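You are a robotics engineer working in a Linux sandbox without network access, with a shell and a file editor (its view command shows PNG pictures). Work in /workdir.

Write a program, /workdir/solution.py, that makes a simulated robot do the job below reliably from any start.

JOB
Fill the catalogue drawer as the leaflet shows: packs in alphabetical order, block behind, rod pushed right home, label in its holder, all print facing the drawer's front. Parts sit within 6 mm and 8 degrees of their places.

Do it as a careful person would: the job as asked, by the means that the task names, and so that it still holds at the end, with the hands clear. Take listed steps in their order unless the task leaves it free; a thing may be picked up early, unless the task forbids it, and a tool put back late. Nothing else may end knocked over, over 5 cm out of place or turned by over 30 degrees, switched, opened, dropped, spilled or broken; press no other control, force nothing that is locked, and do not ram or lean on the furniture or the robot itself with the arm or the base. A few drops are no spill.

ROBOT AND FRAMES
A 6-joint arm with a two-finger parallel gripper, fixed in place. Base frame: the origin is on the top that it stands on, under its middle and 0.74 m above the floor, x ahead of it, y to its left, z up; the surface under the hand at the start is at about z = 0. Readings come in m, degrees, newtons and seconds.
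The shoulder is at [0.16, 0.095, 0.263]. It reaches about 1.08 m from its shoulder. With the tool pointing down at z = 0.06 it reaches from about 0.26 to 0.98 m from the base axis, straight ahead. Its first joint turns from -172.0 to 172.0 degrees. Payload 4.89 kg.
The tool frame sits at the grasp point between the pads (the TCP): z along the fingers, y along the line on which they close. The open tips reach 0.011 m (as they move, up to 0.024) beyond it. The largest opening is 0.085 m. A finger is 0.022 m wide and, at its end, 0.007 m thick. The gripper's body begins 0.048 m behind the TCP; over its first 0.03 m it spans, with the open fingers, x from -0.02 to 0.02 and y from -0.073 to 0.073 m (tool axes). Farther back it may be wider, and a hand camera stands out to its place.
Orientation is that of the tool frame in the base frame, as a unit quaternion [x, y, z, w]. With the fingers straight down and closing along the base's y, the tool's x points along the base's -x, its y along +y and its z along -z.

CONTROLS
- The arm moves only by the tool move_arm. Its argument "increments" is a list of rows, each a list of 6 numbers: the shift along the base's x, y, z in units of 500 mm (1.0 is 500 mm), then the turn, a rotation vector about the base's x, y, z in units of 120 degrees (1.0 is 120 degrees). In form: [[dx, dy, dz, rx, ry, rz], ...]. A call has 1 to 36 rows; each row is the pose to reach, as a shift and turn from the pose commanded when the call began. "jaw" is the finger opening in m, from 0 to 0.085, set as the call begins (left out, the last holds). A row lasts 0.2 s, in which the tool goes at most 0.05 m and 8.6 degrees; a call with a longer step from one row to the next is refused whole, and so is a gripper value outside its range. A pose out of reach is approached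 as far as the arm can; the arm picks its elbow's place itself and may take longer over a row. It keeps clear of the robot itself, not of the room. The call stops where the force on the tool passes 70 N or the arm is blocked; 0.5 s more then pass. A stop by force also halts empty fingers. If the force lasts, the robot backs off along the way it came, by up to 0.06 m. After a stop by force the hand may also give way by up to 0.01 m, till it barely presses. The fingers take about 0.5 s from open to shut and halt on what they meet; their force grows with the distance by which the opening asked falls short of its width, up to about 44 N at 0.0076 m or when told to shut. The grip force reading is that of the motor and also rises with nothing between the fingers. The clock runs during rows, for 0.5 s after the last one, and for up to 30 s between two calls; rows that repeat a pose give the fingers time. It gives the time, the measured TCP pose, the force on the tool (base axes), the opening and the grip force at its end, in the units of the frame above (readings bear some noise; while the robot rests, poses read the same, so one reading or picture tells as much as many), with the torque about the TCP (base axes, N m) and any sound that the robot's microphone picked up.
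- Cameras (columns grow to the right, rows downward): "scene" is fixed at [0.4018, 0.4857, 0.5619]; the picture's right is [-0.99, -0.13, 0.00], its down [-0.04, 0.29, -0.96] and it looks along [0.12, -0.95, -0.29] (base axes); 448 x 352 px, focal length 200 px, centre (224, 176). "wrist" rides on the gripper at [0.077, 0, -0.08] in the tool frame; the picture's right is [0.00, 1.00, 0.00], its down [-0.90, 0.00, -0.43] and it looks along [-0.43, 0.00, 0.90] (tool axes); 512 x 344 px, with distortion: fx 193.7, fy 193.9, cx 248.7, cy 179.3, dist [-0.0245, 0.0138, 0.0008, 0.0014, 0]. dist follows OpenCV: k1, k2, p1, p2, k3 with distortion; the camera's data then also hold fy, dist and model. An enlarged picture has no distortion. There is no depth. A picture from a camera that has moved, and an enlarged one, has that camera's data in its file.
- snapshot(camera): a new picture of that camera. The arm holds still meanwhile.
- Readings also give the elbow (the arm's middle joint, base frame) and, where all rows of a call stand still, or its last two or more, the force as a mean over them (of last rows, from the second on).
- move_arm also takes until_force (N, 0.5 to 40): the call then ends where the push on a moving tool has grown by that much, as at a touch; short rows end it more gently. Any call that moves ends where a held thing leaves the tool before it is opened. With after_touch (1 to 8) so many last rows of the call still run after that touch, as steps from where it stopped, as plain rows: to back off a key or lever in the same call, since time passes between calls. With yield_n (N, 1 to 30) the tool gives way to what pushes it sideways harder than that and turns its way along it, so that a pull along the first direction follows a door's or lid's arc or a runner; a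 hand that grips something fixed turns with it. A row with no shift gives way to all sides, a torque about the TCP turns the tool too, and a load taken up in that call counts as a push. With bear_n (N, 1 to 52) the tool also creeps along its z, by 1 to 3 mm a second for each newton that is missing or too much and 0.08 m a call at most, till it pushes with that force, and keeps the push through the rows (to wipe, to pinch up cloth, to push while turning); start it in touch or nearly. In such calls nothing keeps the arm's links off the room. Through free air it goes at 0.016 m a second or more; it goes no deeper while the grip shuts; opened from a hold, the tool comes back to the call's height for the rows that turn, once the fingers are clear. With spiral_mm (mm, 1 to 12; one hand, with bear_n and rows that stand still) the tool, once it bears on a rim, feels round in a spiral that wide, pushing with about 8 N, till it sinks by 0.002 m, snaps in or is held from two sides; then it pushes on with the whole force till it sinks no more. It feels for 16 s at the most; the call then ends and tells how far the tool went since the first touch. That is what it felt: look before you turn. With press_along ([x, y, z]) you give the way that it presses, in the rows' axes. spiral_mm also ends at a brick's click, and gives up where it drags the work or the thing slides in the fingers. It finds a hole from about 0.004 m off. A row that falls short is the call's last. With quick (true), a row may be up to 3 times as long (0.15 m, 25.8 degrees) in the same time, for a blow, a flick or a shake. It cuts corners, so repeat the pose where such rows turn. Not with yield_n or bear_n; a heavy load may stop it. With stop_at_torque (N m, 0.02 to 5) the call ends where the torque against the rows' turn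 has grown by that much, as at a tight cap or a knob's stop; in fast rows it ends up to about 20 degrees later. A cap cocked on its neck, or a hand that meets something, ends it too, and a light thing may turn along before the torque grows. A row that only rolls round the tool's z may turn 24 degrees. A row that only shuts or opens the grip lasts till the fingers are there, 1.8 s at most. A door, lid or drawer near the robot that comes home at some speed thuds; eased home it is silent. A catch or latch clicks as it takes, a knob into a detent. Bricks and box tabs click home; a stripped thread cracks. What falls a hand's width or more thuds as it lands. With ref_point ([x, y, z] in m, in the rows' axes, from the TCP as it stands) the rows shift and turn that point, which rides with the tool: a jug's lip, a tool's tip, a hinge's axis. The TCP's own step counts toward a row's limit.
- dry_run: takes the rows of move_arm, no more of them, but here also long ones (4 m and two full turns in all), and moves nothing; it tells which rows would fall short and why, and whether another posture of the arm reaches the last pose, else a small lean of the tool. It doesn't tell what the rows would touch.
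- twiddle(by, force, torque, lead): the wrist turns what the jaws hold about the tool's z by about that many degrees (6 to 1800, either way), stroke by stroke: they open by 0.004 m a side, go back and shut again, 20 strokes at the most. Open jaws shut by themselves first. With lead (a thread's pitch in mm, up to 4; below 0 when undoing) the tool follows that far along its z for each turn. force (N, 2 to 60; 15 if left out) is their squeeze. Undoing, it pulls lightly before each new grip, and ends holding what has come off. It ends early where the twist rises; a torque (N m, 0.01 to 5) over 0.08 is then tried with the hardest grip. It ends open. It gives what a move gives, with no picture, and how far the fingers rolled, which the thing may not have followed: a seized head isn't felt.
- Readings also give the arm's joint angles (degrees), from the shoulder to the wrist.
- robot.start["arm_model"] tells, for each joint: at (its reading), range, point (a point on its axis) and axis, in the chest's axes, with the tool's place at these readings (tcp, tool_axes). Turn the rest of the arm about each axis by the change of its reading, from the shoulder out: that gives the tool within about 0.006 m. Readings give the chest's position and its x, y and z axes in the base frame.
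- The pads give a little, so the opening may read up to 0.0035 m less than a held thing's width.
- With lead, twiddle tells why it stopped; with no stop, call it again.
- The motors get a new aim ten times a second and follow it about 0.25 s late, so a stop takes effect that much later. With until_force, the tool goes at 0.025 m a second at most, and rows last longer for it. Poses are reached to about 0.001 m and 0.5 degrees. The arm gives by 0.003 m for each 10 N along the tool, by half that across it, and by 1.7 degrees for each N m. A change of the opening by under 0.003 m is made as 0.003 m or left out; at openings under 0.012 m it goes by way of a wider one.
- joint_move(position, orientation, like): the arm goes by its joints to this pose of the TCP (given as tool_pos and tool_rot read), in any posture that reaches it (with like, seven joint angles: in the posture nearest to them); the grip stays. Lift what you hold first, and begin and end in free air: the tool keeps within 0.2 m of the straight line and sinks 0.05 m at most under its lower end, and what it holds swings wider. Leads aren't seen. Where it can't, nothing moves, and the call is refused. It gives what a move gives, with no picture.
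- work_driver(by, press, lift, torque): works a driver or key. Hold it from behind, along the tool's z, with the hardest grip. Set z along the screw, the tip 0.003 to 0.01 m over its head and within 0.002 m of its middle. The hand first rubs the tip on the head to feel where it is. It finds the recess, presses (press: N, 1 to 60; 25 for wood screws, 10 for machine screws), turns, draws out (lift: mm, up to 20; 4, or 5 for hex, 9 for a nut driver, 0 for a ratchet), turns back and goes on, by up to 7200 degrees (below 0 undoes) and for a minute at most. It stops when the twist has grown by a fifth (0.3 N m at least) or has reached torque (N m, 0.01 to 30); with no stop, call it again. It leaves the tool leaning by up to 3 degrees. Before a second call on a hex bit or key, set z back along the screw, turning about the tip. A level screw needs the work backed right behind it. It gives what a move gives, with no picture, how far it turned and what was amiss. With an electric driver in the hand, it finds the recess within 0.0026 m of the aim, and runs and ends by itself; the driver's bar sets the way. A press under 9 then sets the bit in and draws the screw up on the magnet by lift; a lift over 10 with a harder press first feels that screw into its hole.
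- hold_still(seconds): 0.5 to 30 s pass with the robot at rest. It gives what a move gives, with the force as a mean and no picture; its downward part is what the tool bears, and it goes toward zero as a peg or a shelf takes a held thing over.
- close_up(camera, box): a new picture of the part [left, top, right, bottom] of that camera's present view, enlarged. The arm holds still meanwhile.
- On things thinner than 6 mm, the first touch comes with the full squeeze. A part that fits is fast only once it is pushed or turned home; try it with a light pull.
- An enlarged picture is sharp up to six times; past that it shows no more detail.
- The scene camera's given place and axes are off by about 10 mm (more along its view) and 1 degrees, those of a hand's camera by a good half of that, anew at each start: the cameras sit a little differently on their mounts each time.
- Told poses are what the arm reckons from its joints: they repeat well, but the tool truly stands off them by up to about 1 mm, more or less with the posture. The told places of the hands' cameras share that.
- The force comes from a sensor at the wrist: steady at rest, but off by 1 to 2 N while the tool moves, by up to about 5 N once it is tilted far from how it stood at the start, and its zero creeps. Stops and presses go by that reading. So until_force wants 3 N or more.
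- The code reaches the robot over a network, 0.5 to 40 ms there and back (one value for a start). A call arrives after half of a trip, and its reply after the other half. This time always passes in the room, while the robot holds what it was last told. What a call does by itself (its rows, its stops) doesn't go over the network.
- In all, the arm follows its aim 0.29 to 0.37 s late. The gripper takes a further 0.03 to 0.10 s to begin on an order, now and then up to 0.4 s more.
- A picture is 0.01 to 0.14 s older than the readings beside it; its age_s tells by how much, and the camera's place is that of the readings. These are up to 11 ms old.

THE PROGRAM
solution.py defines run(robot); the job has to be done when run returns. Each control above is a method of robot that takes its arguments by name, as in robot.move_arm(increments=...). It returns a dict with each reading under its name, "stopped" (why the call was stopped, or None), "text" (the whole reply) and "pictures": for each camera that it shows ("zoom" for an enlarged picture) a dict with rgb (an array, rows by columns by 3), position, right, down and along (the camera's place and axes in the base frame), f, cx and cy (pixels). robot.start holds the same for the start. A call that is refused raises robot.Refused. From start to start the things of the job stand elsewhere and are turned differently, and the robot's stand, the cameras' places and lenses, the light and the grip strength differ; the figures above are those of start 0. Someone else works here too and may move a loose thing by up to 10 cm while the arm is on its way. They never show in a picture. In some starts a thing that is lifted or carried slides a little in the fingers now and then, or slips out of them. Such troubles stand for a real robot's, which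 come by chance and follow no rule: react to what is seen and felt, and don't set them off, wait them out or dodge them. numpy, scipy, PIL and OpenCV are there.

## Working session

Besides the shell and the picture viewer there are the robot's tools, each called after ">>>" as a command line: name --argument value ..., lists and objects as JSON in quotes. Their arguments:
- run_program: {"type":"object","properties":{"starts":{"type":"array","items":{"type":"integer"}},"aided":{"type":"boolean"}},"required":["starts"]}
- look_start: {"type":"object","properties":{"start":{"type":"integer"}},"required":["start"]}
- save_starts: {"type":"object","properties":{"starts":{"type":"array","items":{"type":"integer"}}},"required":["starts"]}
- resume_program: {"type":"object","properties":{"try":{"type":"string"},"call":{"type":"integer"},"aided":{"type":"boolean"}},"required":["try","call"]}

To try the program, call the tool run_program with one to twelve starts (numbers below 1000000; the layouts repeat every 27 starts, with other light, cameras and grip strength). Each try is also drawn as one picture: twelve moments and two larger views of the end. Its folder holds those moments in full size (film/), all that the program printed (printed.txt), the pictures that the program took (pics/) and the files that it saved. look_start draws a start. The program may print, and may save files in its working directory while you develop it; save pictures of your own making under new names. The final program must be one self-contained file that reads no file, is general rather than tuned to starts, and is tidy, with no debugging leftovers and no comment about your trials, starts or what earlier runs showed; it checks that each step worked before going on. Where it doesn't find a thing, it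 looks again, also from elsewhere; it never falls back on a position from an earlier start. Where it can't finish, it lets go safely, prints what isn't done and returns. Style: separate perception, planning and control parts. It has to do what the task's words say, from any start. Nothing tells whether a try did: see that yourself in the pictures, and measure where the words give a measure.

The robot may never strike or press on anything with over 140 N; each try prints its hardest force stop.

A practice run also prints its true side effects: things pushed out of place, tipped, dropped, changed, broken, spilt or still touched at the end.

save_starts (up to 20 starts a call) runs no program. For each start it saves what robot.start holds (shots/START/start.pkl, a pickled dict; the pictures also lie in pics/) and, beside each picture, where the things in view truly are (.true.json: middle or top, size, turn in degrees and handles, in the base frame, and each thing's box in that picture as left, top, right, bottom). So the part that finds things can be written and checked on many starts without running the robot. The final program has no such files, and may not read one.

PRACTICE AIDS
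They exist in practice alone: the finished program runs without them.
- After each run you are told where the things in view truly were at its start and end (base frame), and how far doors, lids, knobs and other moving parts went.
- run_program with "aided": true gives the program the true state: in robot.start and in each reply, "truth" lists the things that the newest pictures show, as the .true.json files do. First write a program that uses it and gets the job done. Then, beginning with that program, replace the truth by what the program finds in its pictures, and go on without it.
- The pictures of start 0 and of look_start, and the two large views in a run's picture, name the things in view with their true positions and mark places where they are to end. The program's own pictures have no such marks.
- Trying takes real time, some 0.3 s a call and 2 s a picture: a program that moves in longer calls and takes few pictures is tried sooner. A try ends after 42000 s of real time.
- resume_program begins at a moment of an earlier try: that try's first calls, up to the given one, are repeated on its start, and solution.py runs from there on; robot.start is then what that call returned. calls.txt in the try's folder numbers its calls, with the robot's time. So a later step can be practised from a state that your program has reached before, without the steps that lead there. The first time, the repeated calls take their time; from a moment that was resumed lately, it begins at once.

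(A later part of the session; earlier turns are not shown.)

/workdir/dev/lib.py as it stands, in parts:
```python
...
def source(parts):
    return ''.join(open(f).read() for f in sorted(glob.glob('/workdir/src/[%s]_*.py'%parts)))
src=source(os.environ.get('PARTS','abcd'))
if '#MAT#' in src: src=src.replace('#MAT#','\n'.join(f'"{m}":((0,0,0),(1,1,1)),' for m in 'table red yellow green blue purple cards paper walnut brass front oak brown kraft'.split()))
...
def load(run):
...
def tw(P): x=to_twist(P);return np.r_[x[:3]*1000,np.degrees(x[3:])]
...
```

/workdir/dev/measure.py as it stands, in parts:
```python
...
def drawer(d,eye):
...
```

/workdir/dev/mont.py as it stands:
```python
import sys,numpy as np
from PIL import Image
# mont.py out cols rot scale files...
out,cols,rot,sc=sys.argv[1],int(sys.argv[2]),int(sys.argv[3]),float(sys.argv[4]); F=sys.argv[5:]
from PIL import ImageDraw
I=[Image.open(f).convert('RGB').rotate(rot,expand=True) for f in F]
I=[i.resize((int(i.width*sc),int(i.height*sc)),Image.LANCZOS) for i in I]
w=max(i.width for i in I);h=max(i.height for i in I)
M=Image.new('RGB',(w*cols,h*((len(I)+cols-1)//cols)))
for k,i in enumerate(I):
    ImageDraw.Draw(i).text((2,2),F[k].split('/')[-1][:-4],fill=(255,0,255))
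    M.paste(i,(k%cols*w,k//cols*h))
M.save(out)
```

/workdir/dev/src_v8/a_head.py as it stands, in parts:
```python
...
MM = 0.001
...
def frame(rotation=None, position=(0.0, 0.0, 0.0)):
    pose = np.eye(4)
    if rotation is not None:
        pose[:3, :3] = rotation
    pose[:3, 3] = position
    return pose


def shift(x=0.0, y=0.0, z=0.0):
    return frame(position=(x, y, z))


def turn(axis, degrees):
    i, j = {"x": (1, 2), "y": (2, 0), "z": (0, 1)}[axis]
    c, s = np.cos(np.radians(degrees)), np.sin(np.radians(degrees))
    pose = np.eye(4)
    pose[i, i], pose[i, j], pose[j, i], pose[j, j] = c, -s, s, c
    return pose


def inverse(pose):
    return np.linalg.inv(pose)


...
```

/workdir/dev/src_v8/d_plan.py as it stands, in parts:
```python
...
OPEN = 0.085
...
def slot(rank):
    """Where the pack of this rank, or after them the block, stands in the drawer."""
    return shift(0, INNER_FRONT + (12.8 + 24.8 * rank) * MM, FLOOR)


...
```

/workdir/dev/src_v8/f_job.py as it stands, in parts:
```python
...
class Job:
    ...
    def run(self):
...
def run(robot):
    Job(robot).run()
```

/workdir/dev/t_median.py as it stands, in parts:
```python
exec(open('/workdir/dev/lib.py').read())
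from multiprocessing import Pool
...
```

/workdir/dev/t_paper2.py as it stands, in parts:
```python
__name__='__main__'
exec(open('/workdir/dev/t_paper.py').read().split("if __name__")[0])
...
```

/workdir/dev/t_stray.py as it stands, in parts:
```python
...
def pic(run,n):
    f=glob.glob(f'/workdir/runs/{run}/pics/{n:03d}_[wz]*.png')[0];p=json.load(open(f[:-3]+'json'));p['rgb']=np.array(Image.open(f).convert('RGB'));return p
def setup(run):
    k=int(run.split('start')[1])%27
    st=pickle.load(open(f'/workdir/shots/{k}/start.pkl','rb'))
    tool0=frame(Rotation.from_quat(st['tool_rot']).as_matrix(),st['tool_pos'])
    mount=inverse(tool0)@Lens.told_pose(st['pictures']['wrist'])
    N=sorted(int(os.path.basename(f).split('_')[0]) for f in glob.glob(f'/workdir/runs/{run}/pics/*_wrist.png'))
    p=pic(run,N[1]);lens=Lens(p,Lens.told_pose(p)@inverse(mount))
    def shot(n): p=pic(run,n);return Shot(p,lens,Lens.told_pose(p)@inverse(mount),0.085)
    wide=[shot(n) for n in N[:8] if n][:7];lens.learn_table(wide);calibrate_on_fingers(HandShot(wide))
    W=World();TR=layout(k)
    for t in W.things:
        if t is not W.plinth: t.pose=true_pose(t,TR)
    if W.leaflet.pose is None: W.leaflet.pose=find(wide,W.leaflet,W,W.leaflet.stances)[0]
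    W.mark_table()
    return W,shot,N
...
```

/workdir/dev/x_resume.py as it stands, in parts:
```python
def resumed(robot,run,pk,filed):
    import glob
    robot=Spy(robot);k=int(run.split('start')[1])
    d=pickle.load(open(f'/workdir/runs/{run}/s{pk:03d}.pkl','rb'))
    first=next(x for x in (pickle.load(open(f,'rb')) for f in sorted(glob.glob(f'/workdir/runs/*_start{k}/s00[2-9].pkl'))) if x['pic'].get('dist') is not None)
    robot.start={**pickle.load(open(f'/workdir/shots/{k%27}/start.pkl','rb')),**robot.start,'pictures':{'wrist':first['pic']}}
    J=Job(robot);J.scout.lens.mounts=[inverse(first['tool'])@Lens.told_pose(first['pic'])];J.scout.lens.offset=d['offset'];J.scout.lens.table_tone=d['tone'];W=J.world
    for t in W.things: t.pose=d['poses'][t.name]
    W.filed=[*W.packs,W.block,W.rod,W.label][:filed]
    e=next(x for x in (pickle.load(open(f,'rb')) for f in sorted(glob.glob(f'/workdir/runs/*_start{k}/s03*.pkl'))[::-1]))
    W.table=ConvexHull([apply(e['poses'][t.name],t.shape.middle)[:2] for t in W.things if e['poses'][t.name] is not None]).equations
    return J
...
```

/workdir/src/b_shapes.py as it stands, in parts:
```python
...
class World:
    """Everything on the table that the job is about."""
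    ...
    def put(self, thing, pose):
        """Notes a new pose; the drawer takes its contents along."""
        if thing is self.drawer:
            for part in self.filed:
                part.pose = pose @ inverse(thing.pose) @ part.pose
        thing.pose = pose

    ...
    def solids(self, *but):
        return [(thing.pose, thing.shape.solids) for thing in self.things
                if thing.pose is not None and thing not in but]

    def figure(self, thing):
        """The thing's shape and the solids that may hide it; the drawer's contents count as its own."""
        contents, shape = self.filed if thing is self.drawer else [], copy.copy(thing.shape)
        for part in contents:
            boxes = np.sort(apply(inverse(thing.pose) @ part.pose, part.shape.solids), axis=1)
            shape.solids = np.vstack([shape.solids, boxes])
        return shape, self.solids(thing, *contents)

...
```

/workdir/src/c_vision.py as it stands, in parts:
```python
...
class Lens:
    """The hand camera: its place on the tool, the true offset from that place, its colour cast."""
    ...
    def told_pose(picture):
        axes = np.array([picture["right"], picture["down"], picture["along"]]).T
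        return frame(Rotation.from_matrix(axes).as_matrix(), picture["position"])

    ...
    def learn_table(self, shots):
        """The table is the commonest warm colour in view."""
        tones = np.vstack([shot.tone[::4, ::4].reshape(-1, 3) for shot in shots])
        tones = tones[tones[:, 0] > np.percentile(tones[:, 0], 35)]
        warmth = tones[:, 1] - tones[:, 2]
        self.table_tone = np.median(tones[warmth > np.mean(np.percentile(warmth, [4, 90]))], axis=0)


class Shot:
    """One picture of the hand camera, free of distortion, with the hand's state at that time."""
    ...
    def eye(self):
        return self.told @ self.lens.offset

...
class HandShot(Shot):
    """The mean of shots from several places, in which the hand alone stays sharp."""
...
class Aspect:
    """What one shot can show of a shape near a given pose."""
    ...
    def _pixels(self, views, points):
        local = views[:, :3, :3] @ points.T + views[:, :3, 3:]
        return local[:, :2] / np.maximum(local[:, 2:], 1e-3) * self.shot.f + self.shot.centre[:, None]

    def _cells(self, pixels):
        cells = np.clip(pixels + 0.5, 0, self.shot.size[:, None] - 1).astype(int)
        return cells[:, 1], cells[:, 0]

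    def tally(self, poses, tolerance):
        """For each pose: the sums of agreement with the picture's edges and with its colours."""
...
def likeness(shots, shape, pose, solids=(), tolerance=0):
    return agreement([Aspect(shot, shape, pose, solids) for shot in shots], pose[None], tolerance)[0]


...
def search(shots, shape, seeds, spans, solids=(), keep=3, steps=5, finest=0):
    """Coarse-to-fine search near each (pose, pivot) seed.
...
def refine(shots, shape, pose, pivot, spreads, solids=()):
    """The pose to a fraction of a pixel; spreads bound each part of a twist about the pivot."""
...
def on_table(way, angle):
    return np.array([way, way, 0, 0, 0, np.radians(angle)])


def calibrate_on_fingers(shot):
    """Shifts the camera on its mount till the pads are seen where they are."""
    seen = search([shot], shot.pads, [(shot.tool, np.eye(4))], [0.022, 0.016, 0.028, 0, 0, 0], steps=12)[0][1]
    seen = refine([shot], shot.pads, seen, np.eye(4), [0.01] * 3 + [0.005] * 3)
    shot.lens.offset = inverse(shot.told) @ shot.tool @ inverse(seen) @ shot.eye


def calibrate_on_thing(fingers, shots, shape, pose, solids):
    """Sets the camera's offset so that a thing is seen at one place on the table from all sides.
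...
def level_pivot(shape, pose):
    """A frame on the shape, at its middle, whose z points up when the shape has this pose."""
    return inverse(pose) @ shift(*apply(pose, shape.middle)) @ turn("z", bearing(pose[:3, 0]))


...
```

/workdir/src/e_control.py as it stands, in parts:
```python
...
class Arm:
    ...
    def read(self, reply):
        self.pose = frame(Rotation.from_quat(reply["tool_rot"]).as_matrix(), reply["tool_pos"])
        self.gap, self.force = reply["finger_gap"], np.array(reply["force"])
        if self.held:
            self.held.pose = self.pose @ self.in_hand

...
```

View /tmp/m.png

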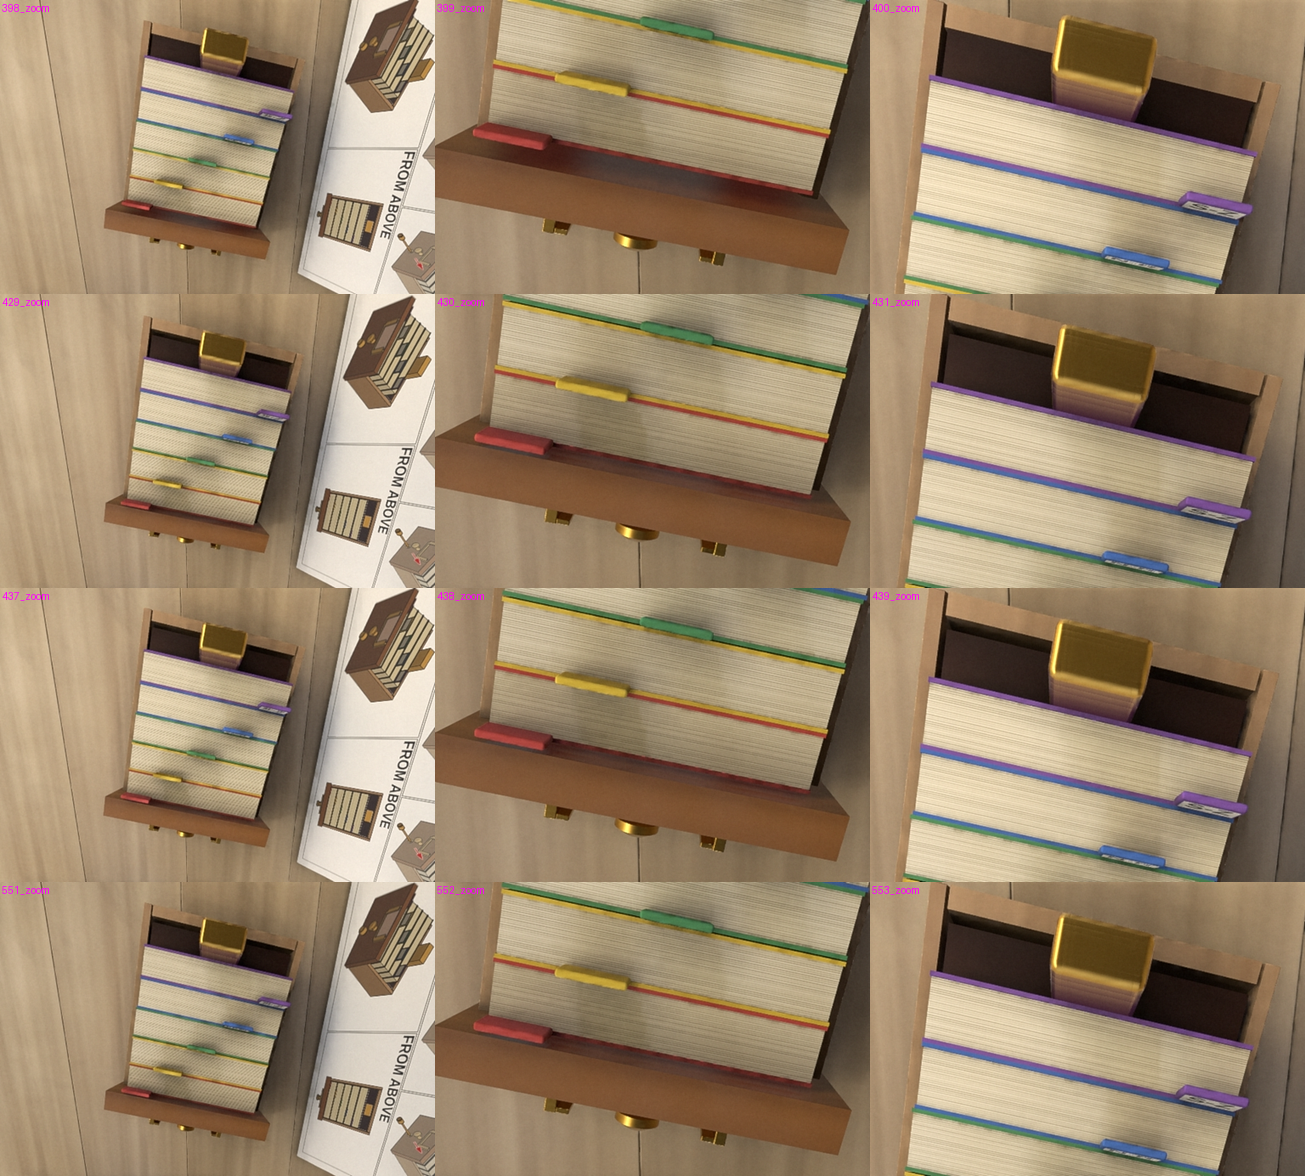

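```bash
cd /workdir && P=runs/109_start513/pics; ls $P | grep png | head -40 | tr '\n' ' '; cat $P/430_zoom.json | tr -d ' \n'; echo; sed -n 60,135p src/b_shapes.py; sed -n 232,371p src/b_shapes.py; sed -n 178,204p src/e_control.py
```

```text
000_scene.png 000_wrist.png 003_wrist.png 007_wrist.png 010_wrist.png 013_wrist.png 017_wrist.png 020_wrist.png 023_wrist.png 027_zoom.png 031_zoom.png 034_zoom.png 038_zoom.png 043_zoom.png 044_zoom.png 048_zoom.png 052_zoom.png 055_zoom.png 059_zoom.png 062_zoom.png 066_zoom.png 070_zoom.png 074_zoom.png 078_zoom.png 082_zoom.png 087_zoom.png 091_zoom.png 102_zoom.png 103_zoom.png 115_zoom.png 116_zoom.png 119_zoom.png 134_wrist.png 138_zoom.png 141_zoom.png 144_zoom.png 148_zoom.png 151_zoom.png 162_zoom.png 172_zoom.png {"position":[0.5125,-0.3448,0.3249],"right":[0.0022,-1.0,-0.0006],"down":[-0.953,-0.0022,0.3029],"along":[-0.3029,-0.0001,-0.953],"f":753.1,"cx":288.6,"cy":252.4,"age_s":0.045}
    @property
    def middle(self):
        return self.corners.mean(0)

    @property
    def radius(self):
        return np.linalg.norm(self.corners[0] - self.middle)


PACK_COLOURS = ("red", "yellow", "green", "blue", "purple")  # A-D, E-H, I-M, N-R, S-Z
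PACK_THICKNESS, PACK_HEIGHT, BLOCK_HEIGHT = 24 * MM, 76 * MM, 96 * MM
FLOOR, INNER_FRONT, FRONT_HEIGHT = 6 * MM, 18 * MM, 96 * MM
HOLE_HEIGHT, HOLDER_SEAT, HOLDER_MIDDLE = 17 * MM, 65 * MM, -1.85 * MM
ROD_HALF, KNOB_LENGTH, LABEL_WIDTH, LABEL_HEIGHT = 97 * MM, 18 * MM, 58 * MM, 32 * MM
DRAWER_SPACE = np.array([[(-65, 18, 0), (65, 170, 110)]]) * MM


def tab_place(rank):
    """The tab on the front cover steps to the right with the pack's rank in the alphabet."""
    return (25 * rank - 50) * MM


def pack_shape(rank):
    shape, colour, tab = Shape(4), PACK_COLOURS[rank], tab_place(rank) / MM
    shape.box((-62.5, 62.5), (-12, 12), (0, 76))
    shape.solid((tab - 12.4, tab + 12.4), (-12, -9.8), (75, 92))
    for y in (-12, -9.8):
        shape.path((tab - 12.4, y, 76), (tab - 12.4, y, 92), (tab + 12.4, y, 92), (tab + 12.4, y, 76))
    for side in (-1, 1):
        y = side * 10.5
        shape.path((-62.5, y, 0), (-62.5, y, 76), (62.5, y, 76), (62.5, y, 0))
        shape.ring(side * 12, 11, 4, 8)
    for z in (27, 31):
        shape.path((-62.6, -12, z), (62.6, -12, z), (62.6, 12, z), (-62.6, 12, z), (-62.6, -12, z), spacing=8)
    shape.path((-27.7, -12, 38.7), (27.7, -12, 38.7), (27.7, -12, 68.8), (-27.7, -12, 68.8), (-27.7, -12, 38.7))
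    shape.paint("cards", range(-56, 57, 14), (-4, 4), [76])
    shape.paint("cards", (-62.5, 62.5), [0], (15, 45, 65))
    shape.paint(colour, (-55, -40, 40, 55), (-12, 12), (15, 42, 55, 68))
    shape.paint(colour, (-24, 24), [12], (43, 50, 57, 64))
    shape.paint("paper", (-24, 24), [-12], (43, 50, 57, 64))
    shape.paint(colour, (tab - 6, tab + 6), [-9.8], (81, 87))
    return shape


def block_shape():
    shape = Shape(4)
    shape.box((-62.5, 62.5), (-12, 12), (0, 52))
    shape.box((-15.8, 15.8), (-8.6, 8.6), (52, 95.6), glossy=True)
    shape.paint("walnut", (-55, -42, -28, 28, 42, 55), (-5, 5), [52])
    shape.paint("walnut", range(-54, 55, 27), (-12, 12), (20, 42))
    shape.paint("brass", (-9, 0, 9), [0], [96])
    shape.paint("brass", (-8, 8), (-9, 9), (62, 74, 86))
    shape.paint("brass", (-16, 16), [0], (62, 74, 86))
    return shape


def drawer_shape():
    """The origin is at the foot of the front's outer face."""
    shape = Shape(6)
    shape.box((-76, 76), (0, 18), (0, 96), spacing=4)
    shape.box((-65, 65), (169.3, 177.3), (0, 58))
    shape.solid((-66, 66), (17, 170), (0, 5.5))
    shape.path((-65, 18, 5.5), (65, 18, 5.5), (65, 169.3, 5.5), (-65, 169.3, 5.5), (-65, 18, 5.5), spacing=12)
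    shape.box((-30, 30), (-5.4, 0), (61, 65))
    for side in (-1, 1):
        shape.box((side * 65, side * 72), (18, 177.3), (0, 58))
        shape.box((side * 30, side * 34), (-5.4, 0), (65, 95), spacing=4)
        shape.box((side * 25, side * 30), (-5.4, -3.7), (65, 94))
    shape.solid((-8, 8), (-22, -12), (40, 56))
    shape.ring(-19, 48, 10, 12)
    shape.ring(-0.2, 17, 7, 12)
    shape.ring(-0.2, 17, 3.15, 8)
    shape.paint("front", range(-66, 67, 12), [9], [96])
    shape.paint("front", (-64, -48, 48, 64), [0], (25, 50, 75))
    shape.paint("front", (-50, -20, 20, 50), [18], (65, 85))
    shape.paint("oak", (-68.5, 68.5), range(30, 170, 25), [58])

class Thing:
    """A named thing, and where it was last seen.

    stances and fallen are the ways in which it rests on the table, slants those in which it may
    lie against something; lookalikes are the turns that leave most of its outline as it is, and
    rivals the things that it may be mistaken for.
    """

    def __init__(self, name, shape, marks, stances=(np.eye(4),), fallen=(), slants=(), lookalikes=(), enough=0.4):
        self.name, self.shape, self.marks, self.stances, self.fallen = name, shape, marks, stances, fallen
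        self.slants, self.lookalikes, self.enough = slants, lookalikes, enough
        self.pose = self.holder = self.lost_at = None
        self.rivals, self.missed_at = [], []

    @property
    def middle(self):
        return apply(self.pose, self.shape.middle)

    @property
    def is_in_holder(self):
        if self.holder is None or self.holder.pose is None:
            return False
        distance, angle = apart(self.pose, self.holder.pose @ self.stances[0])
        return distance < 8 * MM and abs(angle - 90) > 85

    def lose(self):
        """Forgets the pose, all but the place on the table."""
        if self.pose is not None:
            self.lost_at, self.pose, self.missed_at = self.middle * (1, 1, 0), None, []


POLE = (-0.09, -0.17)  # its place on the robot's stand


class World:
    """Everything on the table that the job is about."""

    def __init__(self):
        self.drawer = Thing("drawer", drawer_shape(), ("front", "oak"), enough=0.3)
        self.packs = [Thing(f"{colour} pack", pack_shape(rank), (colour, colour, "cards"), fallen=FLAT + ON_END,
                            slants=ALL_SLANTS, lookalikes=half_turns(PACK_HEIGHT))
                      for rank, colour in enumerate(PACK_COLOURS)]
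        self.block = Thing("block", block_shape(), ("walnut", "brass"), fallen=(FLAT[0], ON_END[0]), slants=ALL_SLANTS)
        self.rod = Thing("rod", rod_shape(), ("brass",), (shift(z=20 * MM), shift(z=5.3 * MM) @ turn("y", 1.85)),
                         slants=[turn("y", pitch) for pitch in range(-48, 49, 6)], enough=0.33)
        self.rest = Thing("rod rest", rest_shape(), ("brown",))
        self.label = Thing("label", label_shape(), ("paper",), (shift(z=6 * MM), FACE_UP),
                           (FACE_DOWN, np.eye(4), half_turns(LABEL_HEIGHT)[0]), ALL_SLANTS)
        self.stand = Thing("label stand", stand_shape(), ("brown",))
        self.leaflet = Thing("leaflet", leaflet_shape(), ("paper", "paper", "walnut"), (turn("x", 60),))
        self.plinth = Thing("robot stand", Shape(10).solid((-153, 153), (-218, 132), (83, 104)), ())
        for long, wide in ((65, 30), (51, 51), (30, 65)):
            self.plinth.shape.solid((60 - long, 60 + long), (-wide, wide), (100, 330))
        self.plinth.pose = np.eye(4)
        self.row = [*self.packs, self.block]
        self.loose = [*self.row, self.rest, self.rod, self.stand, self.label]
        self.things = [self.drawer, self.leaflet, self.plinth, *self.loose]
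        self.rod.holder, self.label.holder = self.rest, self.stand
        for pack in self.packs:
            pack.rivals = [other for other in self.packs if other is not pack]
        self.filed, self.table = [], None

    @property
    def rod_depth(self):
        """How far the rod's point is past the face of the drawer's front."""
        return apply(inverse(self.drawer.pose) @ self.rod.pose, (ROD_HALF, 0, 0))[1]

    def is_in_drawer(self, thing):
        return thing.pose is not None and Boxes([(self.drawer.pose, DRAWER_SPACE)]).distances(thing.middle[None])[0] < 0

    def put(self, thing, pose):
        """Notes a new pose; the drawer takes its contents along."""
        if thing is self.drawer:
            for part in self.filed:
                part.pose = pose @ inverse(thing.pose) @ part.pose
        thing.pose = pose

    def with_(self, thing):
        """The thing and those that it lies in or holds."""
        for group in ([self.drawer, *self.filed], [self.rod, self.rest], [self.label, self.stand]):
            if thing in group:
                return group
        return [thing]

    def loose_near(self, place):
        return [thing for thing in self.loose if thing.pose is not None and thing not in self.filed
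                and np.linalg.norm(thing.middle - place) < thing.shape.radius + 0.11]

    def solids(self, *but):
        return [(thing.pose, thing.shape.solids) for thing in self.things
                if thing.pose is not None and thing not in but]

    def figure(self, thing):
        """The thing's shape and the solids that may hide it; the drawer's contents count as its own."""
        contents, shape = self.filed if thing is self.drawer else [], copy.copy(thing.shape)
        for part in contents:
            boxes = np.sort(apply(inverse(thing.pose) @ part.pose, part.shape.solids), axis=1)
            shape.solids = np.vstack([shape.solids, boxes])
        return shape, self.solids(thing, *contents)

    def bounds(self):
        """The pole on the robot's stand, a ceiling for the arm, and the wall, which runs roughly along the leaflet."""
        bounds = [(shift(*POLE), np.array([[[-0.005, -0.005, 0], [0.005, 0.005, 1.5]], [[-2, -2, 0.92], [2, 2, 2]]]))]
        if self.leaflet.pose is not None:
            wall = [[[-half, back, 0], [half, 0.8, 2]] for half, back in ((0.4, 0.19), (0.6, 0.25), (2, 0.33))]
            bounds.append((upright(self.leaflet.pose), np.array(wall)))
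        return bounds

    def in_work_area(self, places, margin=0.2):
        """Before the arm and in its reach, round the things of the job, and neither on nor behind the leaflet."""
        inside = (np.linalg.norm(places[..., :2], axis=-1) < 1.2) & (places[..., 0] > -0.12)
        if self.drawer.pose is not None:
            inside &= np.linalg.norm(places - self.drawer.middle, axis=-1) < 0.75
        if self.leaflet.pose is not None:
            local = apply(inverse(upright(self.leaflet.pose)), places)
            inside &= local[..., 1] < np.where(np.abs(local[..., 0]) < 0.22, -0.012, 0.15)
        if self.table is not None:
            inside &= (places[..., :2] @ self.table[:, :2].T + self.table[:, 2]).max(-1) < margin
        return inside

    def mark_table(self):
        """The table is known to reach at least as far as things stand on it."""
        self.table = ConvexHull([thing.middle[:2] for thing in self.things if thing.pose is not None]).equations

    def crowding(self, thing, pose):
        """The share of the thing's outline that lies so near other things that their edges may pass for its own."""
        return np.mean(Boxes(self.solids(*self.with_(thing))).distances(apply(pose, thing.shape.points)) < 0.012)

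    def is_plausible(self, thing, pose):
        """The leaflet faces the drawer; all else lies in the work area, on something and not inside it."""
        if thing is self.leaflet:
            return apply(inverse(upright(pose)), self.drawer.middle)[1] < 0
        points, others = apply(pose, thing.shape.points), Boxes(self.figure(thing)[1])
        gaps = others.distances(points) - np.abs(thing.shape.radii)
        core = others.distances(apply(pose, thing.shape.solids.mean(1)))[0]
        on_unseen_holder = thing.holder and thing.holder.pose is None and points[:, 2].min() < 0.016
        borne = points[:, 2].min() < 4.5 * MM or gaps.min() < 8 * MM or on_unseen_holder
        return (borne and np.mean(gaps < -0.5 * MM) < 0.2 and core > -2 * MM and points[:, 2].min() > -6 * MM
                and self.in_work_area(apply(pose, thing.shape.middle)))
            miss = apply(pose, point) - apply(self.pose, point)
            miss -= unit(backing) * (miss @ unit(backing))
            if np.linalg.norm(miss) < 0.3 * MM:
                break
            aim = frame(position=0.9 * miss) @ aim


class Scout:
    """Points the hand camera at things and keeps their poses in the world up to date."""

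    def __init__(self, robot, world, planner, arm):
        self.robot, self.world, self.planner, self.arm = robot, world, planner, arm
        self.lens = Lens(robot.start["pictures"]["wrist"], arm.pose)
        self.wide = []

    def shoot(self, points=None):
        """The camera's whole view, or a close-up that holds these points."""
        if points is None:
            picture = self.robot.snapshot(camera="wrist")["pictures"]["wrist"]
        else:
            box = self.lens.window(self.arm.pose, points)
            picture = self.robot.close_up(camera="wrist", box=box)["pictures"]["zoom"]
        shot = Shot(picture, self.lens, self.arm.pose, self.arm.gap)
        self.lens.mounts.append(inverse(shot.tool) @ shot.told)
        return shot

    def look(self, thing, target, **wishes):
```

```bash
cd /workdir && cat > dev/t_row.py <<'E'
exec(open('/workdir/dev/lib.py').read().replace("src=source(","log=lambda *a:None;DEV={}\nsrc=source("))
from PIL import Image
import sys
def pic(f):
    j=json.load(open(f[:-4]+'.json'));j['rgb']=np.array(Image.open(f).convert('RGB'));return j
def setup(run):
    k=int(run.split('start')[1]);P=f'/workdir/runs/{run}/pics/'
    st=pickle.load(open(f'/workdir/shots/{k%27}/start.pkl','rb'))
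    p0=pic(P+'000_wrist.png');tool0=frame(Rotation.from_quat(st['tool_rot']).as_matrix(),st['tool_pos'])
    lens=Lens(p0,tool0);W=sorted(glob.glob(P+'*_wrist.png'))[1:8]
    far=shift(z=5)
    def shot(f):
        p=pic(f);return Shot(p,lens,Lens.told_pose(p)@inverse(lens.mounts[0]),OPEN)
    S=[shot(f) for f in W];lens.learn_table(S);calibrate_on_fingers(HandShot(S))
    Z=sorted(glob.glob(P+'*_zoom.png'))
    return lens,shot,Z,P
if __name__=='__main__':
    lens,shot,Z,P=setup('109_start513');print(lens.table_tone,tw(lens.offset),tw(lens.mounts[0]))
    W=World();d=shift(.544,-.336)@turn('z',-92)@shift(y=-.0777)
    print(calibrate_on_thing(HandShot([shot(Z[5])]),[shot(f) for f in Z[1:5]],W.drawer.shape,d,[]) is not None,tw(lens.offset))
    for a in (398,429,437):
        s=shot(P+f'{a}_zoom.png');d=shift(.515,-.342)@turn('z',-102)@shift(y=-.0777);W.drawer.pose=d
        for r,t in enumerate(W.row): t.pose=d@slot(r)
        W.filed=list(W.row);sh,so=W.figure(W.drawer)
        sc,d,pv=search([s],sh,[(d,level_pivot(sh,d))],on_table(.014,8),so)[0];W.put(W.drawer,d);print('drawer',sc)
        for n,r in ((a+1,0),(a+2,4)):
            s=shot(P+f'{n}_zoom.png');t=W.row[r];so=W.solids(t);e=d@slot(r)
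            p=search([s],t.shape,[(e,np.eye(4))],(0.004, 0.018, 0, 0, 0, 0.06),so,steps=8)[0][1]
            A=Aspect(s,t.shape,p,so);print(n,tw(inverse(e)@p),likeness([s],t.shape,p,so),A.tally(p[None],0).ravel(),A.weights.sum(),A.least,len(A.spots))
            print((s.tone[A._cells(A._pixels((inverse(s.eye)@p)[None],A.spots))][0]-lens.table_tone)[:18].mean(0))
E
python dev/t_row.py
```

```text
[ 5.03  0.14 -0.21] [ 17.17 -33.45  16.39  -0.     0.    -0.  ] [ 141.5   306.4  -105.8   -19.92  -19.95   88.4 ]
False [ 17.17 -33.45  16.39  -0.     0.    -0.  ]
drawer 0.10258153960013293
399 [ 5.83 19.97  0.    0.    0.   -0.1 ] 0.26470003302688055 [57.54 11.36] 134.38209877356417 63.12 22
[-0.06 -0.03 -0.01]
400 [ 1.97 10.41  0.    0.    0.    0.12] 0.19736949467563675 [90.51 15.13] 235.63815864392805 63.12 42
[ 0.15 -0.04 -0.  ]
drawer 0.13818259895700055
430 [ 5.83 16.59  0.    0.    0.   -0.09] 0.3257822924045948 [69.5  11.37] 139.7494706961017 63.12 20
[-0.12  0.04  0.01]
431 [2.87 4.78 0.   0.   0.   0.12] 0.25526562008295367 [82.94 16.69] 184.6443565663552 63.12 38
[ 0.14 -0.04  0.01]
drawer 0.12616682184764902
438 [ 5.97 16.59  0.    0.    0.    0.12] 0.3249438013138419 [66.   12.31] 139.7086862923124 63.12 20
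[-0.12  0.04  0.01]
439 [  5.69 -16.03   0.     0.     0.     0.21] 0.4952394845882374 [73.53 16.86] 134.84972884029958 63.12 18
[ 0.21 -0.05  0.02]
```

>>> save_starts --starts '[513]'

```text
shots/513: start.pkl, pics/000_scene.true.json, pics/000_wrist.true.json
```

```bash
cd /workdir && sed -i 's#shots/{k%27}/start.pkl#shots/{k}/start.pkl#' dev/t_row.py && python dev/t_row.py
```

```text
[ 5.03  0.14 -0.21] [-2.25 -4.98  5.55  0.14 -0.1   0.14] [ 77.6    0.74 -81.   -19.94 -19.93  88.29]
True [-1.96 -4.7   5.4   0.33 -0.24  0.15]
drawer 0.6122195822095975
399 [-0.03  6.47  0.    0.    0.    0.12] 0.4511280464023729 [95.73 11.23] 137.9546178191785 63.12 20
[-0.11  0.04 -0.  ]
400 [1.12 3.09 0.   0.   0.   0.21] 0.48151375065469804 [109.36  19.33] 161.75414574482733 63.12 30
[ 0.23 -0.06  0.02]
drawer 0.64596895370424
430 [ 0.    1.13  0.    0.    0.   -0.12] 0.4014169343520588 [95.93  8.54] 126.18243279544853 63.12 22
[-0.13 -0.03 -0.02]
431 [ 2.28 -1.41  0.    0.    0.   -0.  ] 0.6614918213622799 [103.03  17.07] 142.97650611821302 63.12 18
[ 0.17 -0.05  0.02]
drawer 0.6174805482843744
438 [ 0.    1.13  0.    0.    0.   -0.21] 0.389974549664959 [95.64  8.11] 126.13736856507849 63.12 22
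[-0.13 -0.03 -0.02]
439 [ 0.84 -1.41  0.    0.    0.    0.09] 0.6672636301621669 [103.37  17.15] 142.6857636586476 63.12 18
[ 0.21 -0.06  0.02]
```

```bash
cd /workdir && cat > /tmp/t.py <<'E'
__name__='x';exec(open('/workdir/dev/t_row.py').read())
lens,shot,Z,P=setup('109_start513')
W=World();d=shift(.544,-.336)@turn('z',-92)@shift(y=-.0777)
calibrate_on_thing(HandShot([shot(Z[5])]),[shot(f) for f in Z[1:5]],W.drawer.shape,d,[])
a=437
s=shot(P+f'{a}_zoom.png');d=shift(.515,-.342)@turn('z',-102)@shift(y=-.0777);W.drawer.pose=d
for r,t in enumerate(W.row): t.pose=d@slot(r)
W.filed=list(W.row);sh,so=W.figure(W.drawer)
sc,d,pv=search([s],sh,[(d,level_pivot(sh,d))],on_table(.014,8),so)[0];W.put(W.drawer,d)
for n,r,o in ((a+1,0,1),(a+2,4,3),(a+2,4,5)):
  s=shot(P+f'{n}_zoom.png');t=W.row[r];out=[]
  for dy in (-10,-6,-3,0,3,6,8,10):
    W.row[o].pose=d@slot(o)@shift(y=dy*MM);so=W.solids(t);e=d@slot(r);sp=(0.004, 0.018, 0, 0, 0, 0.06)
    p=search([s],t.shape,[(e,np.eye(4))],sp,so,steps=8)[0][1]
    p=refine([s], t.shape, p, np.eye(4), np.array(sp) / 3 + 1e-4, so)
    out.append((dy,tw(inverse(e)@p)[1],likeness([s],t.shape,p,so)))
  W.row[o].pose=d@slot(o);print(r,o,np.array(out).T)
E
python /tmp/t.py;  P=runs/109_start513/pics; python dev/mont.py /tmp/m.png 4 0 0.62 $P/{211,238,265,292,316,336,381,394}_zoom.png
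```

```text
0 1 [[-10.    -6.    -3.     0.     3.     6.     8.    10.  ]
 [  1.24   1.24   1.25   1.25   1.24   1.23   1.23   1.23]
 [  0.37   0.38   0.38   0.4    0.31   0.24   0.2    0.18]]
4 3 [[-10.    -6.    -3.     0.     3.     6.     8.    10.  ]
 [ -1.37  -1.33  -1.33  -1.31  -1.31  -1.31  -1.31  -1.31]
 [  0.3    0.38   0.54   0.63   0.63   0.63   0.63   0.63]]
4 5 [[-10.    -6.    -3.     0.     3.     6.     8.    10.  ]
 [ -1.31  -1.32  -1.31  -1.31  -1.31  -1.31  -1.31  -1.31]
 [  0.61   0.63   0.63   0.63   0.63   0.63   0.63   0.63]]
```

View /tmp/m.png

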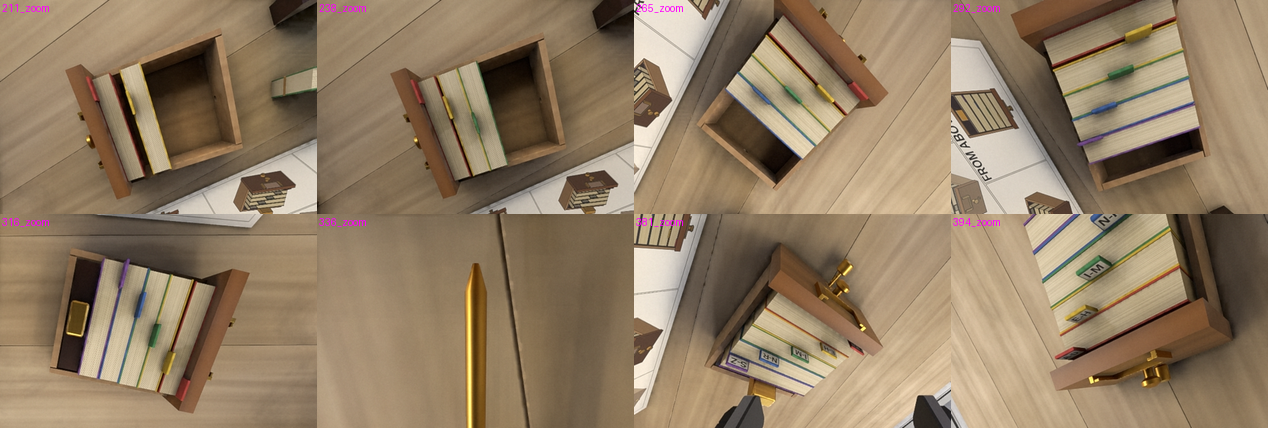

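View /workdir/runs/109_start510/film.png

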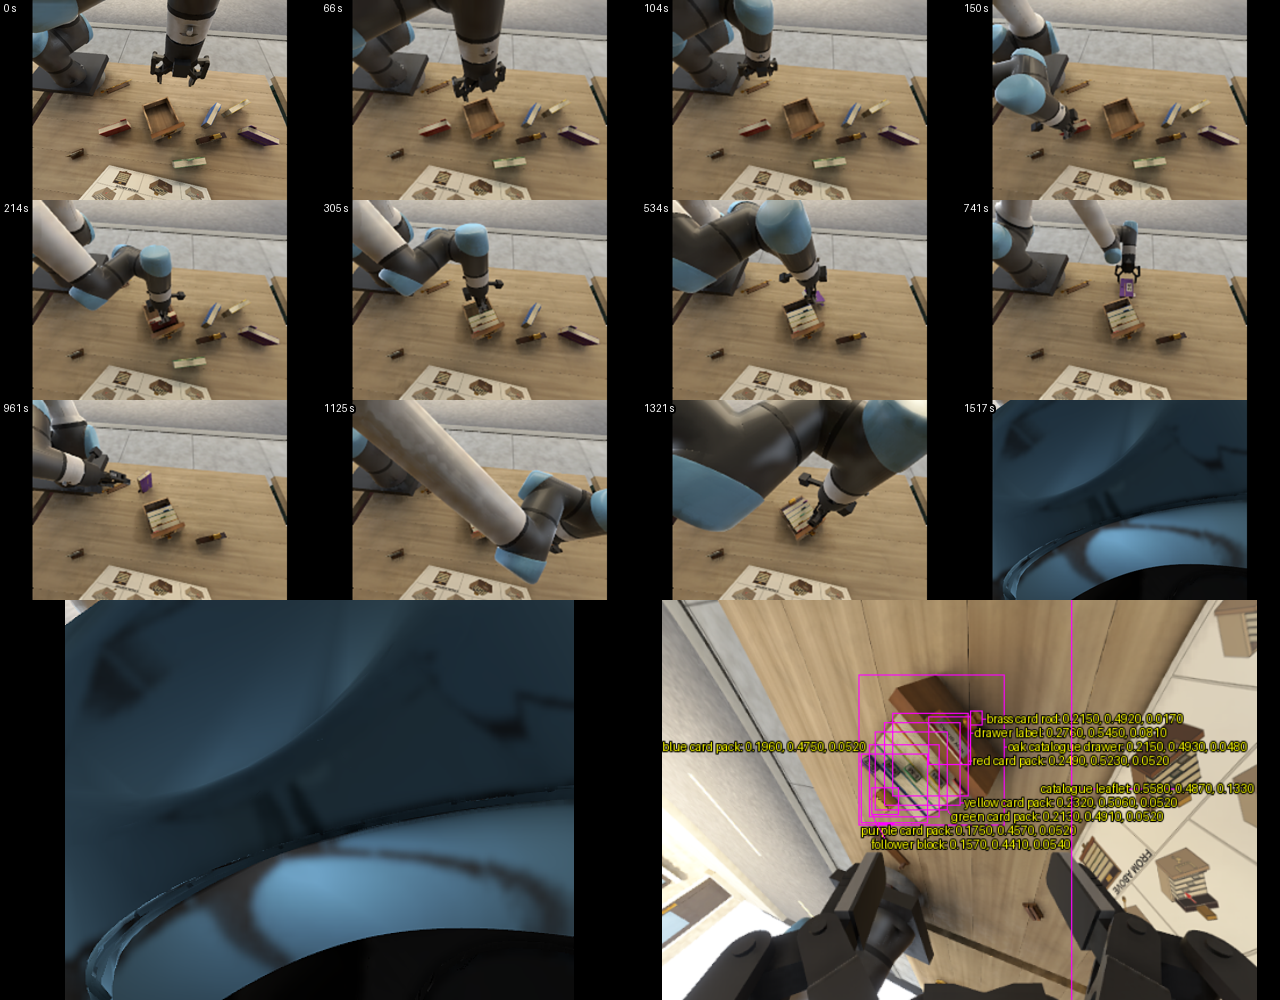

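```bash
cd /workdir && for r in runs/108_start50* runs/109_start5*; do echo "$r: $(ls $r/pics | grep wrist.png | tail -n +9 | sed 's/_wrist.png//' | sort -n | tr '\n' ' ')"; done; grep -n "def views" -A32 src/d_plan.py; grep -n "def slot" -A5 src/*.py; grep -n "def pack_course" -A14 src/*.py
```

```text
runs/108_start500: 
runs/108_start501: 195 332 
runs/108_start502: 
runs/108_start503: 269 
runs/108_start504: 
runs/108_start505: 
runs/108_start506: 134 251 
runs/109_start507: 
runs/109_start508: 107 304 
runs/109_start509: 051 128 145 148 151 154 157 161 165 
runs/109_start510: 107 252 299 345 395 425 527 
runs/109_start511: 
runs/109_start512: 141 428 
runs/109_start513: 134 
416:    def views(self, room, start, mount, target, screens, wanted=UP, distance=0.27, heading=None):
417-        """Tool poses from which the camera sees the target, those nearest to the wanted side first."""
418-        options = []
419-        ways = [unit(wanted), UP] + [(turn("z", round_) @ turn("y", lean))[:3, 2]
420-                                     for lean in (15, 30, 45) for round_ in range(0, 360, 30)]
421-        for way, extra in itertools.product(ways, (0, 0.06, 0.14)):
422-            eye = target + way * (distance + extra)
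423-            screened = hidden(target[None], eye, screens)[0]
424-            tipped = from_twist(np.r_[eye, unit(np.cross(UP, way)) * np.arccos(min(way[2], 1))])
425-            for spin in range(0, 360, 30):
426-                pose = tipped @ turn("z", spin) @ DOWN @ turn("y", 8) @ frame(position=-mount[:3, 3])
427-                cost = 6 * np.linalg.norm(way - ways[0]) + 10 * extra + 20 * screened
428-                cost += self.travel(start, pose) + (0 if heading is None else abs(wrap(spin - heading)) / 30)
429-                options.append((cost, pose))
430-        return (pose for _, pose in sorted(options, key=lambda option: option[0])
431-                if room.lowest(pose) > CRUISE and room.clearance(pose) > 0.02)
432-
433-    @contextlib.contextmanager
434-    def trying(self, tool):
435-        """A grasp at this tool pose counts as failed if the block ends in a setback."""
436-        try:
437-            yield
438-        except Setback:
439-            self.failed_grasps.append(tool)
440-            raise
441-
442-    def failures(self, tool):
443-        return sum(np.all(np.less(apart(tool, failed), (0.015, 20))) for failed in self.failed_grasps)
444-
445-    def pick(self, thing, pose, grip):
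446-        """The ways (empty, loaded) out from this grip on the thing at this pose, or None."""
447-        tool = pose @ grip.approach
448-        if self.kinematics.joints(tool) is None or self.failures(tool) > 1:
src/d_plan.py:325:def slot(rank):
src/d_plan.py-326-    """Where the pack of this rank, or after them the block, stands in the drawer."""
src/d_plan.py-327-    return shift(0, INNER_FRONT + (12.8 + 24.8 * rank) * MM, FLOOR)
src/d_plan.py-328-
src/d_plan.py-329-
src/d_plan.py-330-def rod_at(inserted, droop=0):
src/d_plan.py:346:def pack_course(rank):
src/d_plan.py-347-    """A pack goes in leaning back on its heel, which leaves room for the finger before it."""
src/d_plan.py-348-    leaning, room = slot(rank) @ leaning_back(12), (24 if rank < 4 else 13) * MM
src/d_plan.py-349-    return [shift(0, back, up) @ leaning for back, up in ((room + 0.003, CRUISE), (room, 0.003), (0, 0.003), (0, 0.001))]
src/d_plan.py-350-
src/d_plan.py-351-
src/d_plan.py-352-def block_course():
src/d_plan.py-353-    """The block comes down over the back wall, which is lower than the packs, and then moves up to them."""
src/d_plan.py-354-    return [shift(0, back, up) @ slot(5) for back, up in
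src/d_plan.py-355-            ((0.014, CRUISE), (0.014, 0.06), (0.0008, 0.057), (0.0008, 0.003), (0, 0.003), (0, 0.001))]
src/d_plan.py-356-
src/d_plan.py-357-
src/d_plan.py-358-def rod_course():
src/d_plan.py-359-    """The rod is first held over the drawer, from where the camera sees both."""
src/d_plan.py-360-    return [shift(z=up) @ rod_at(inserted) for inserted, up in
```

```bash
cd /workdir && R=runs; python dev/mont.py /tmp/m.png 4 0 0.66 $R/108_start501/pics/{195,332}_wrist.png $R/108_start503/pics/269_wrist.png $R/108_start506/pics/{134,251}_wrist.png $R/109_start508/pics/{107,304}_wrist.png $R/109_start510/pics/{107,252,299,345,395,425,527}_wrist.png $R/109_start512/pics/{141,428}_wrist.png $R/109_start513/pics/134_wrist.png
```

```text
(no output)
```

View /tmp/m.png

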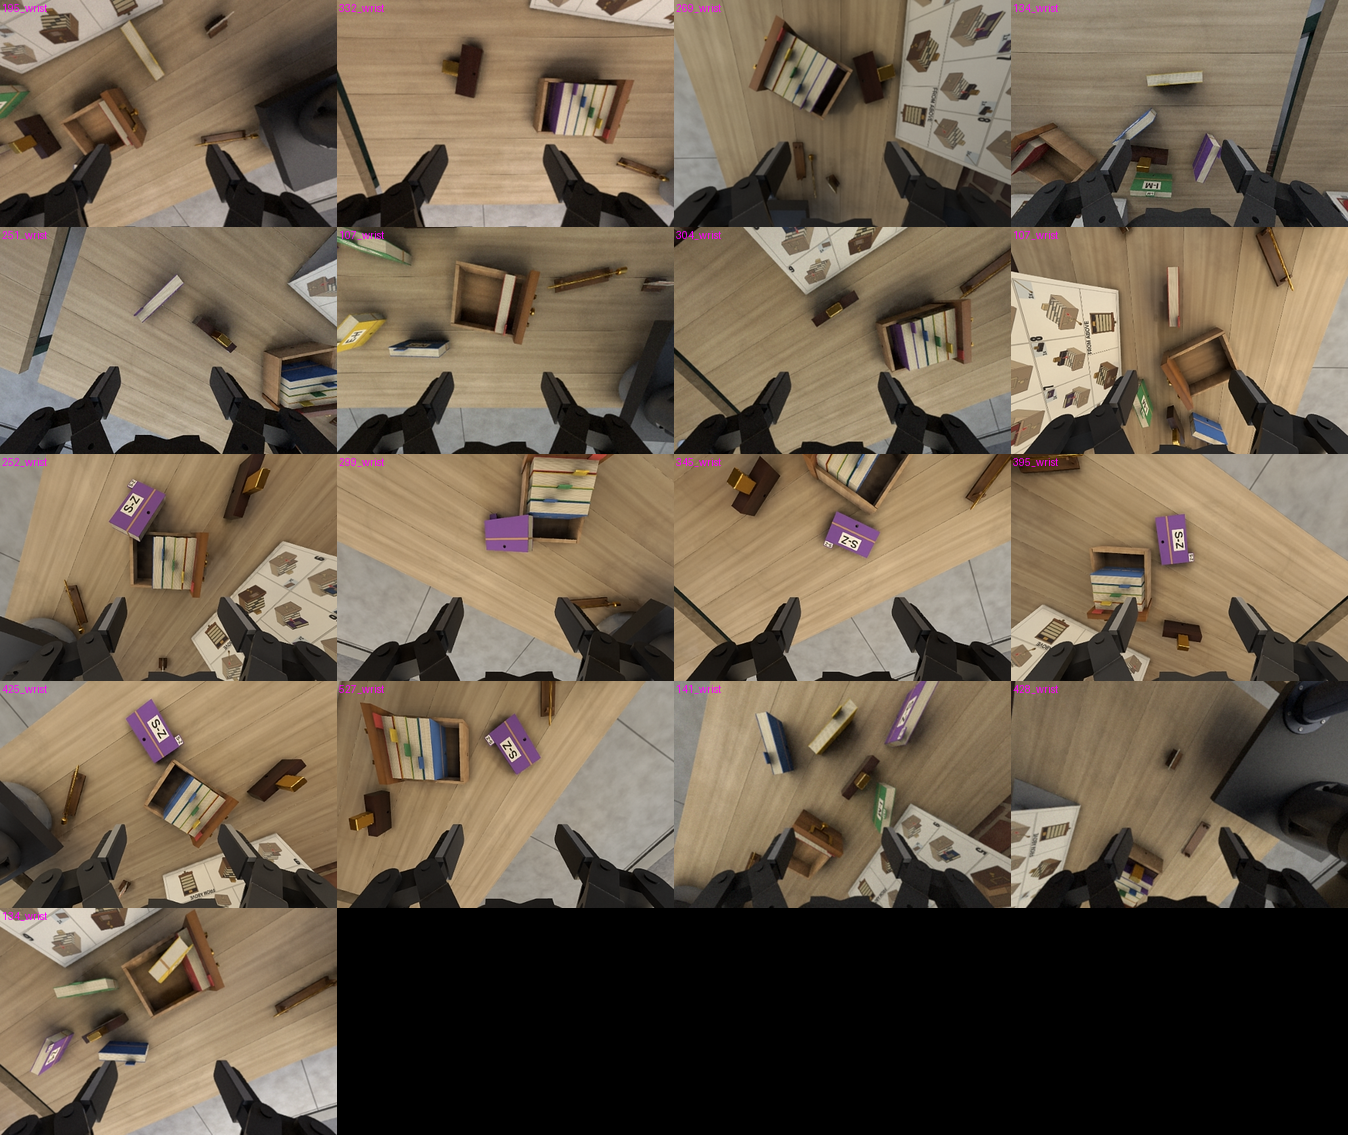

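```bash
cd /workdir && P=runs/109_start510/pics; F=$(ls $P | grep png | sort -n | awk -F_ '$1>=244 && $1<=640 {print "'$P'/"$0}'); echo $F | wc -w; python dev/mont.py /tmp/m.png 8 0 0.36 $F
```

```text
88
```

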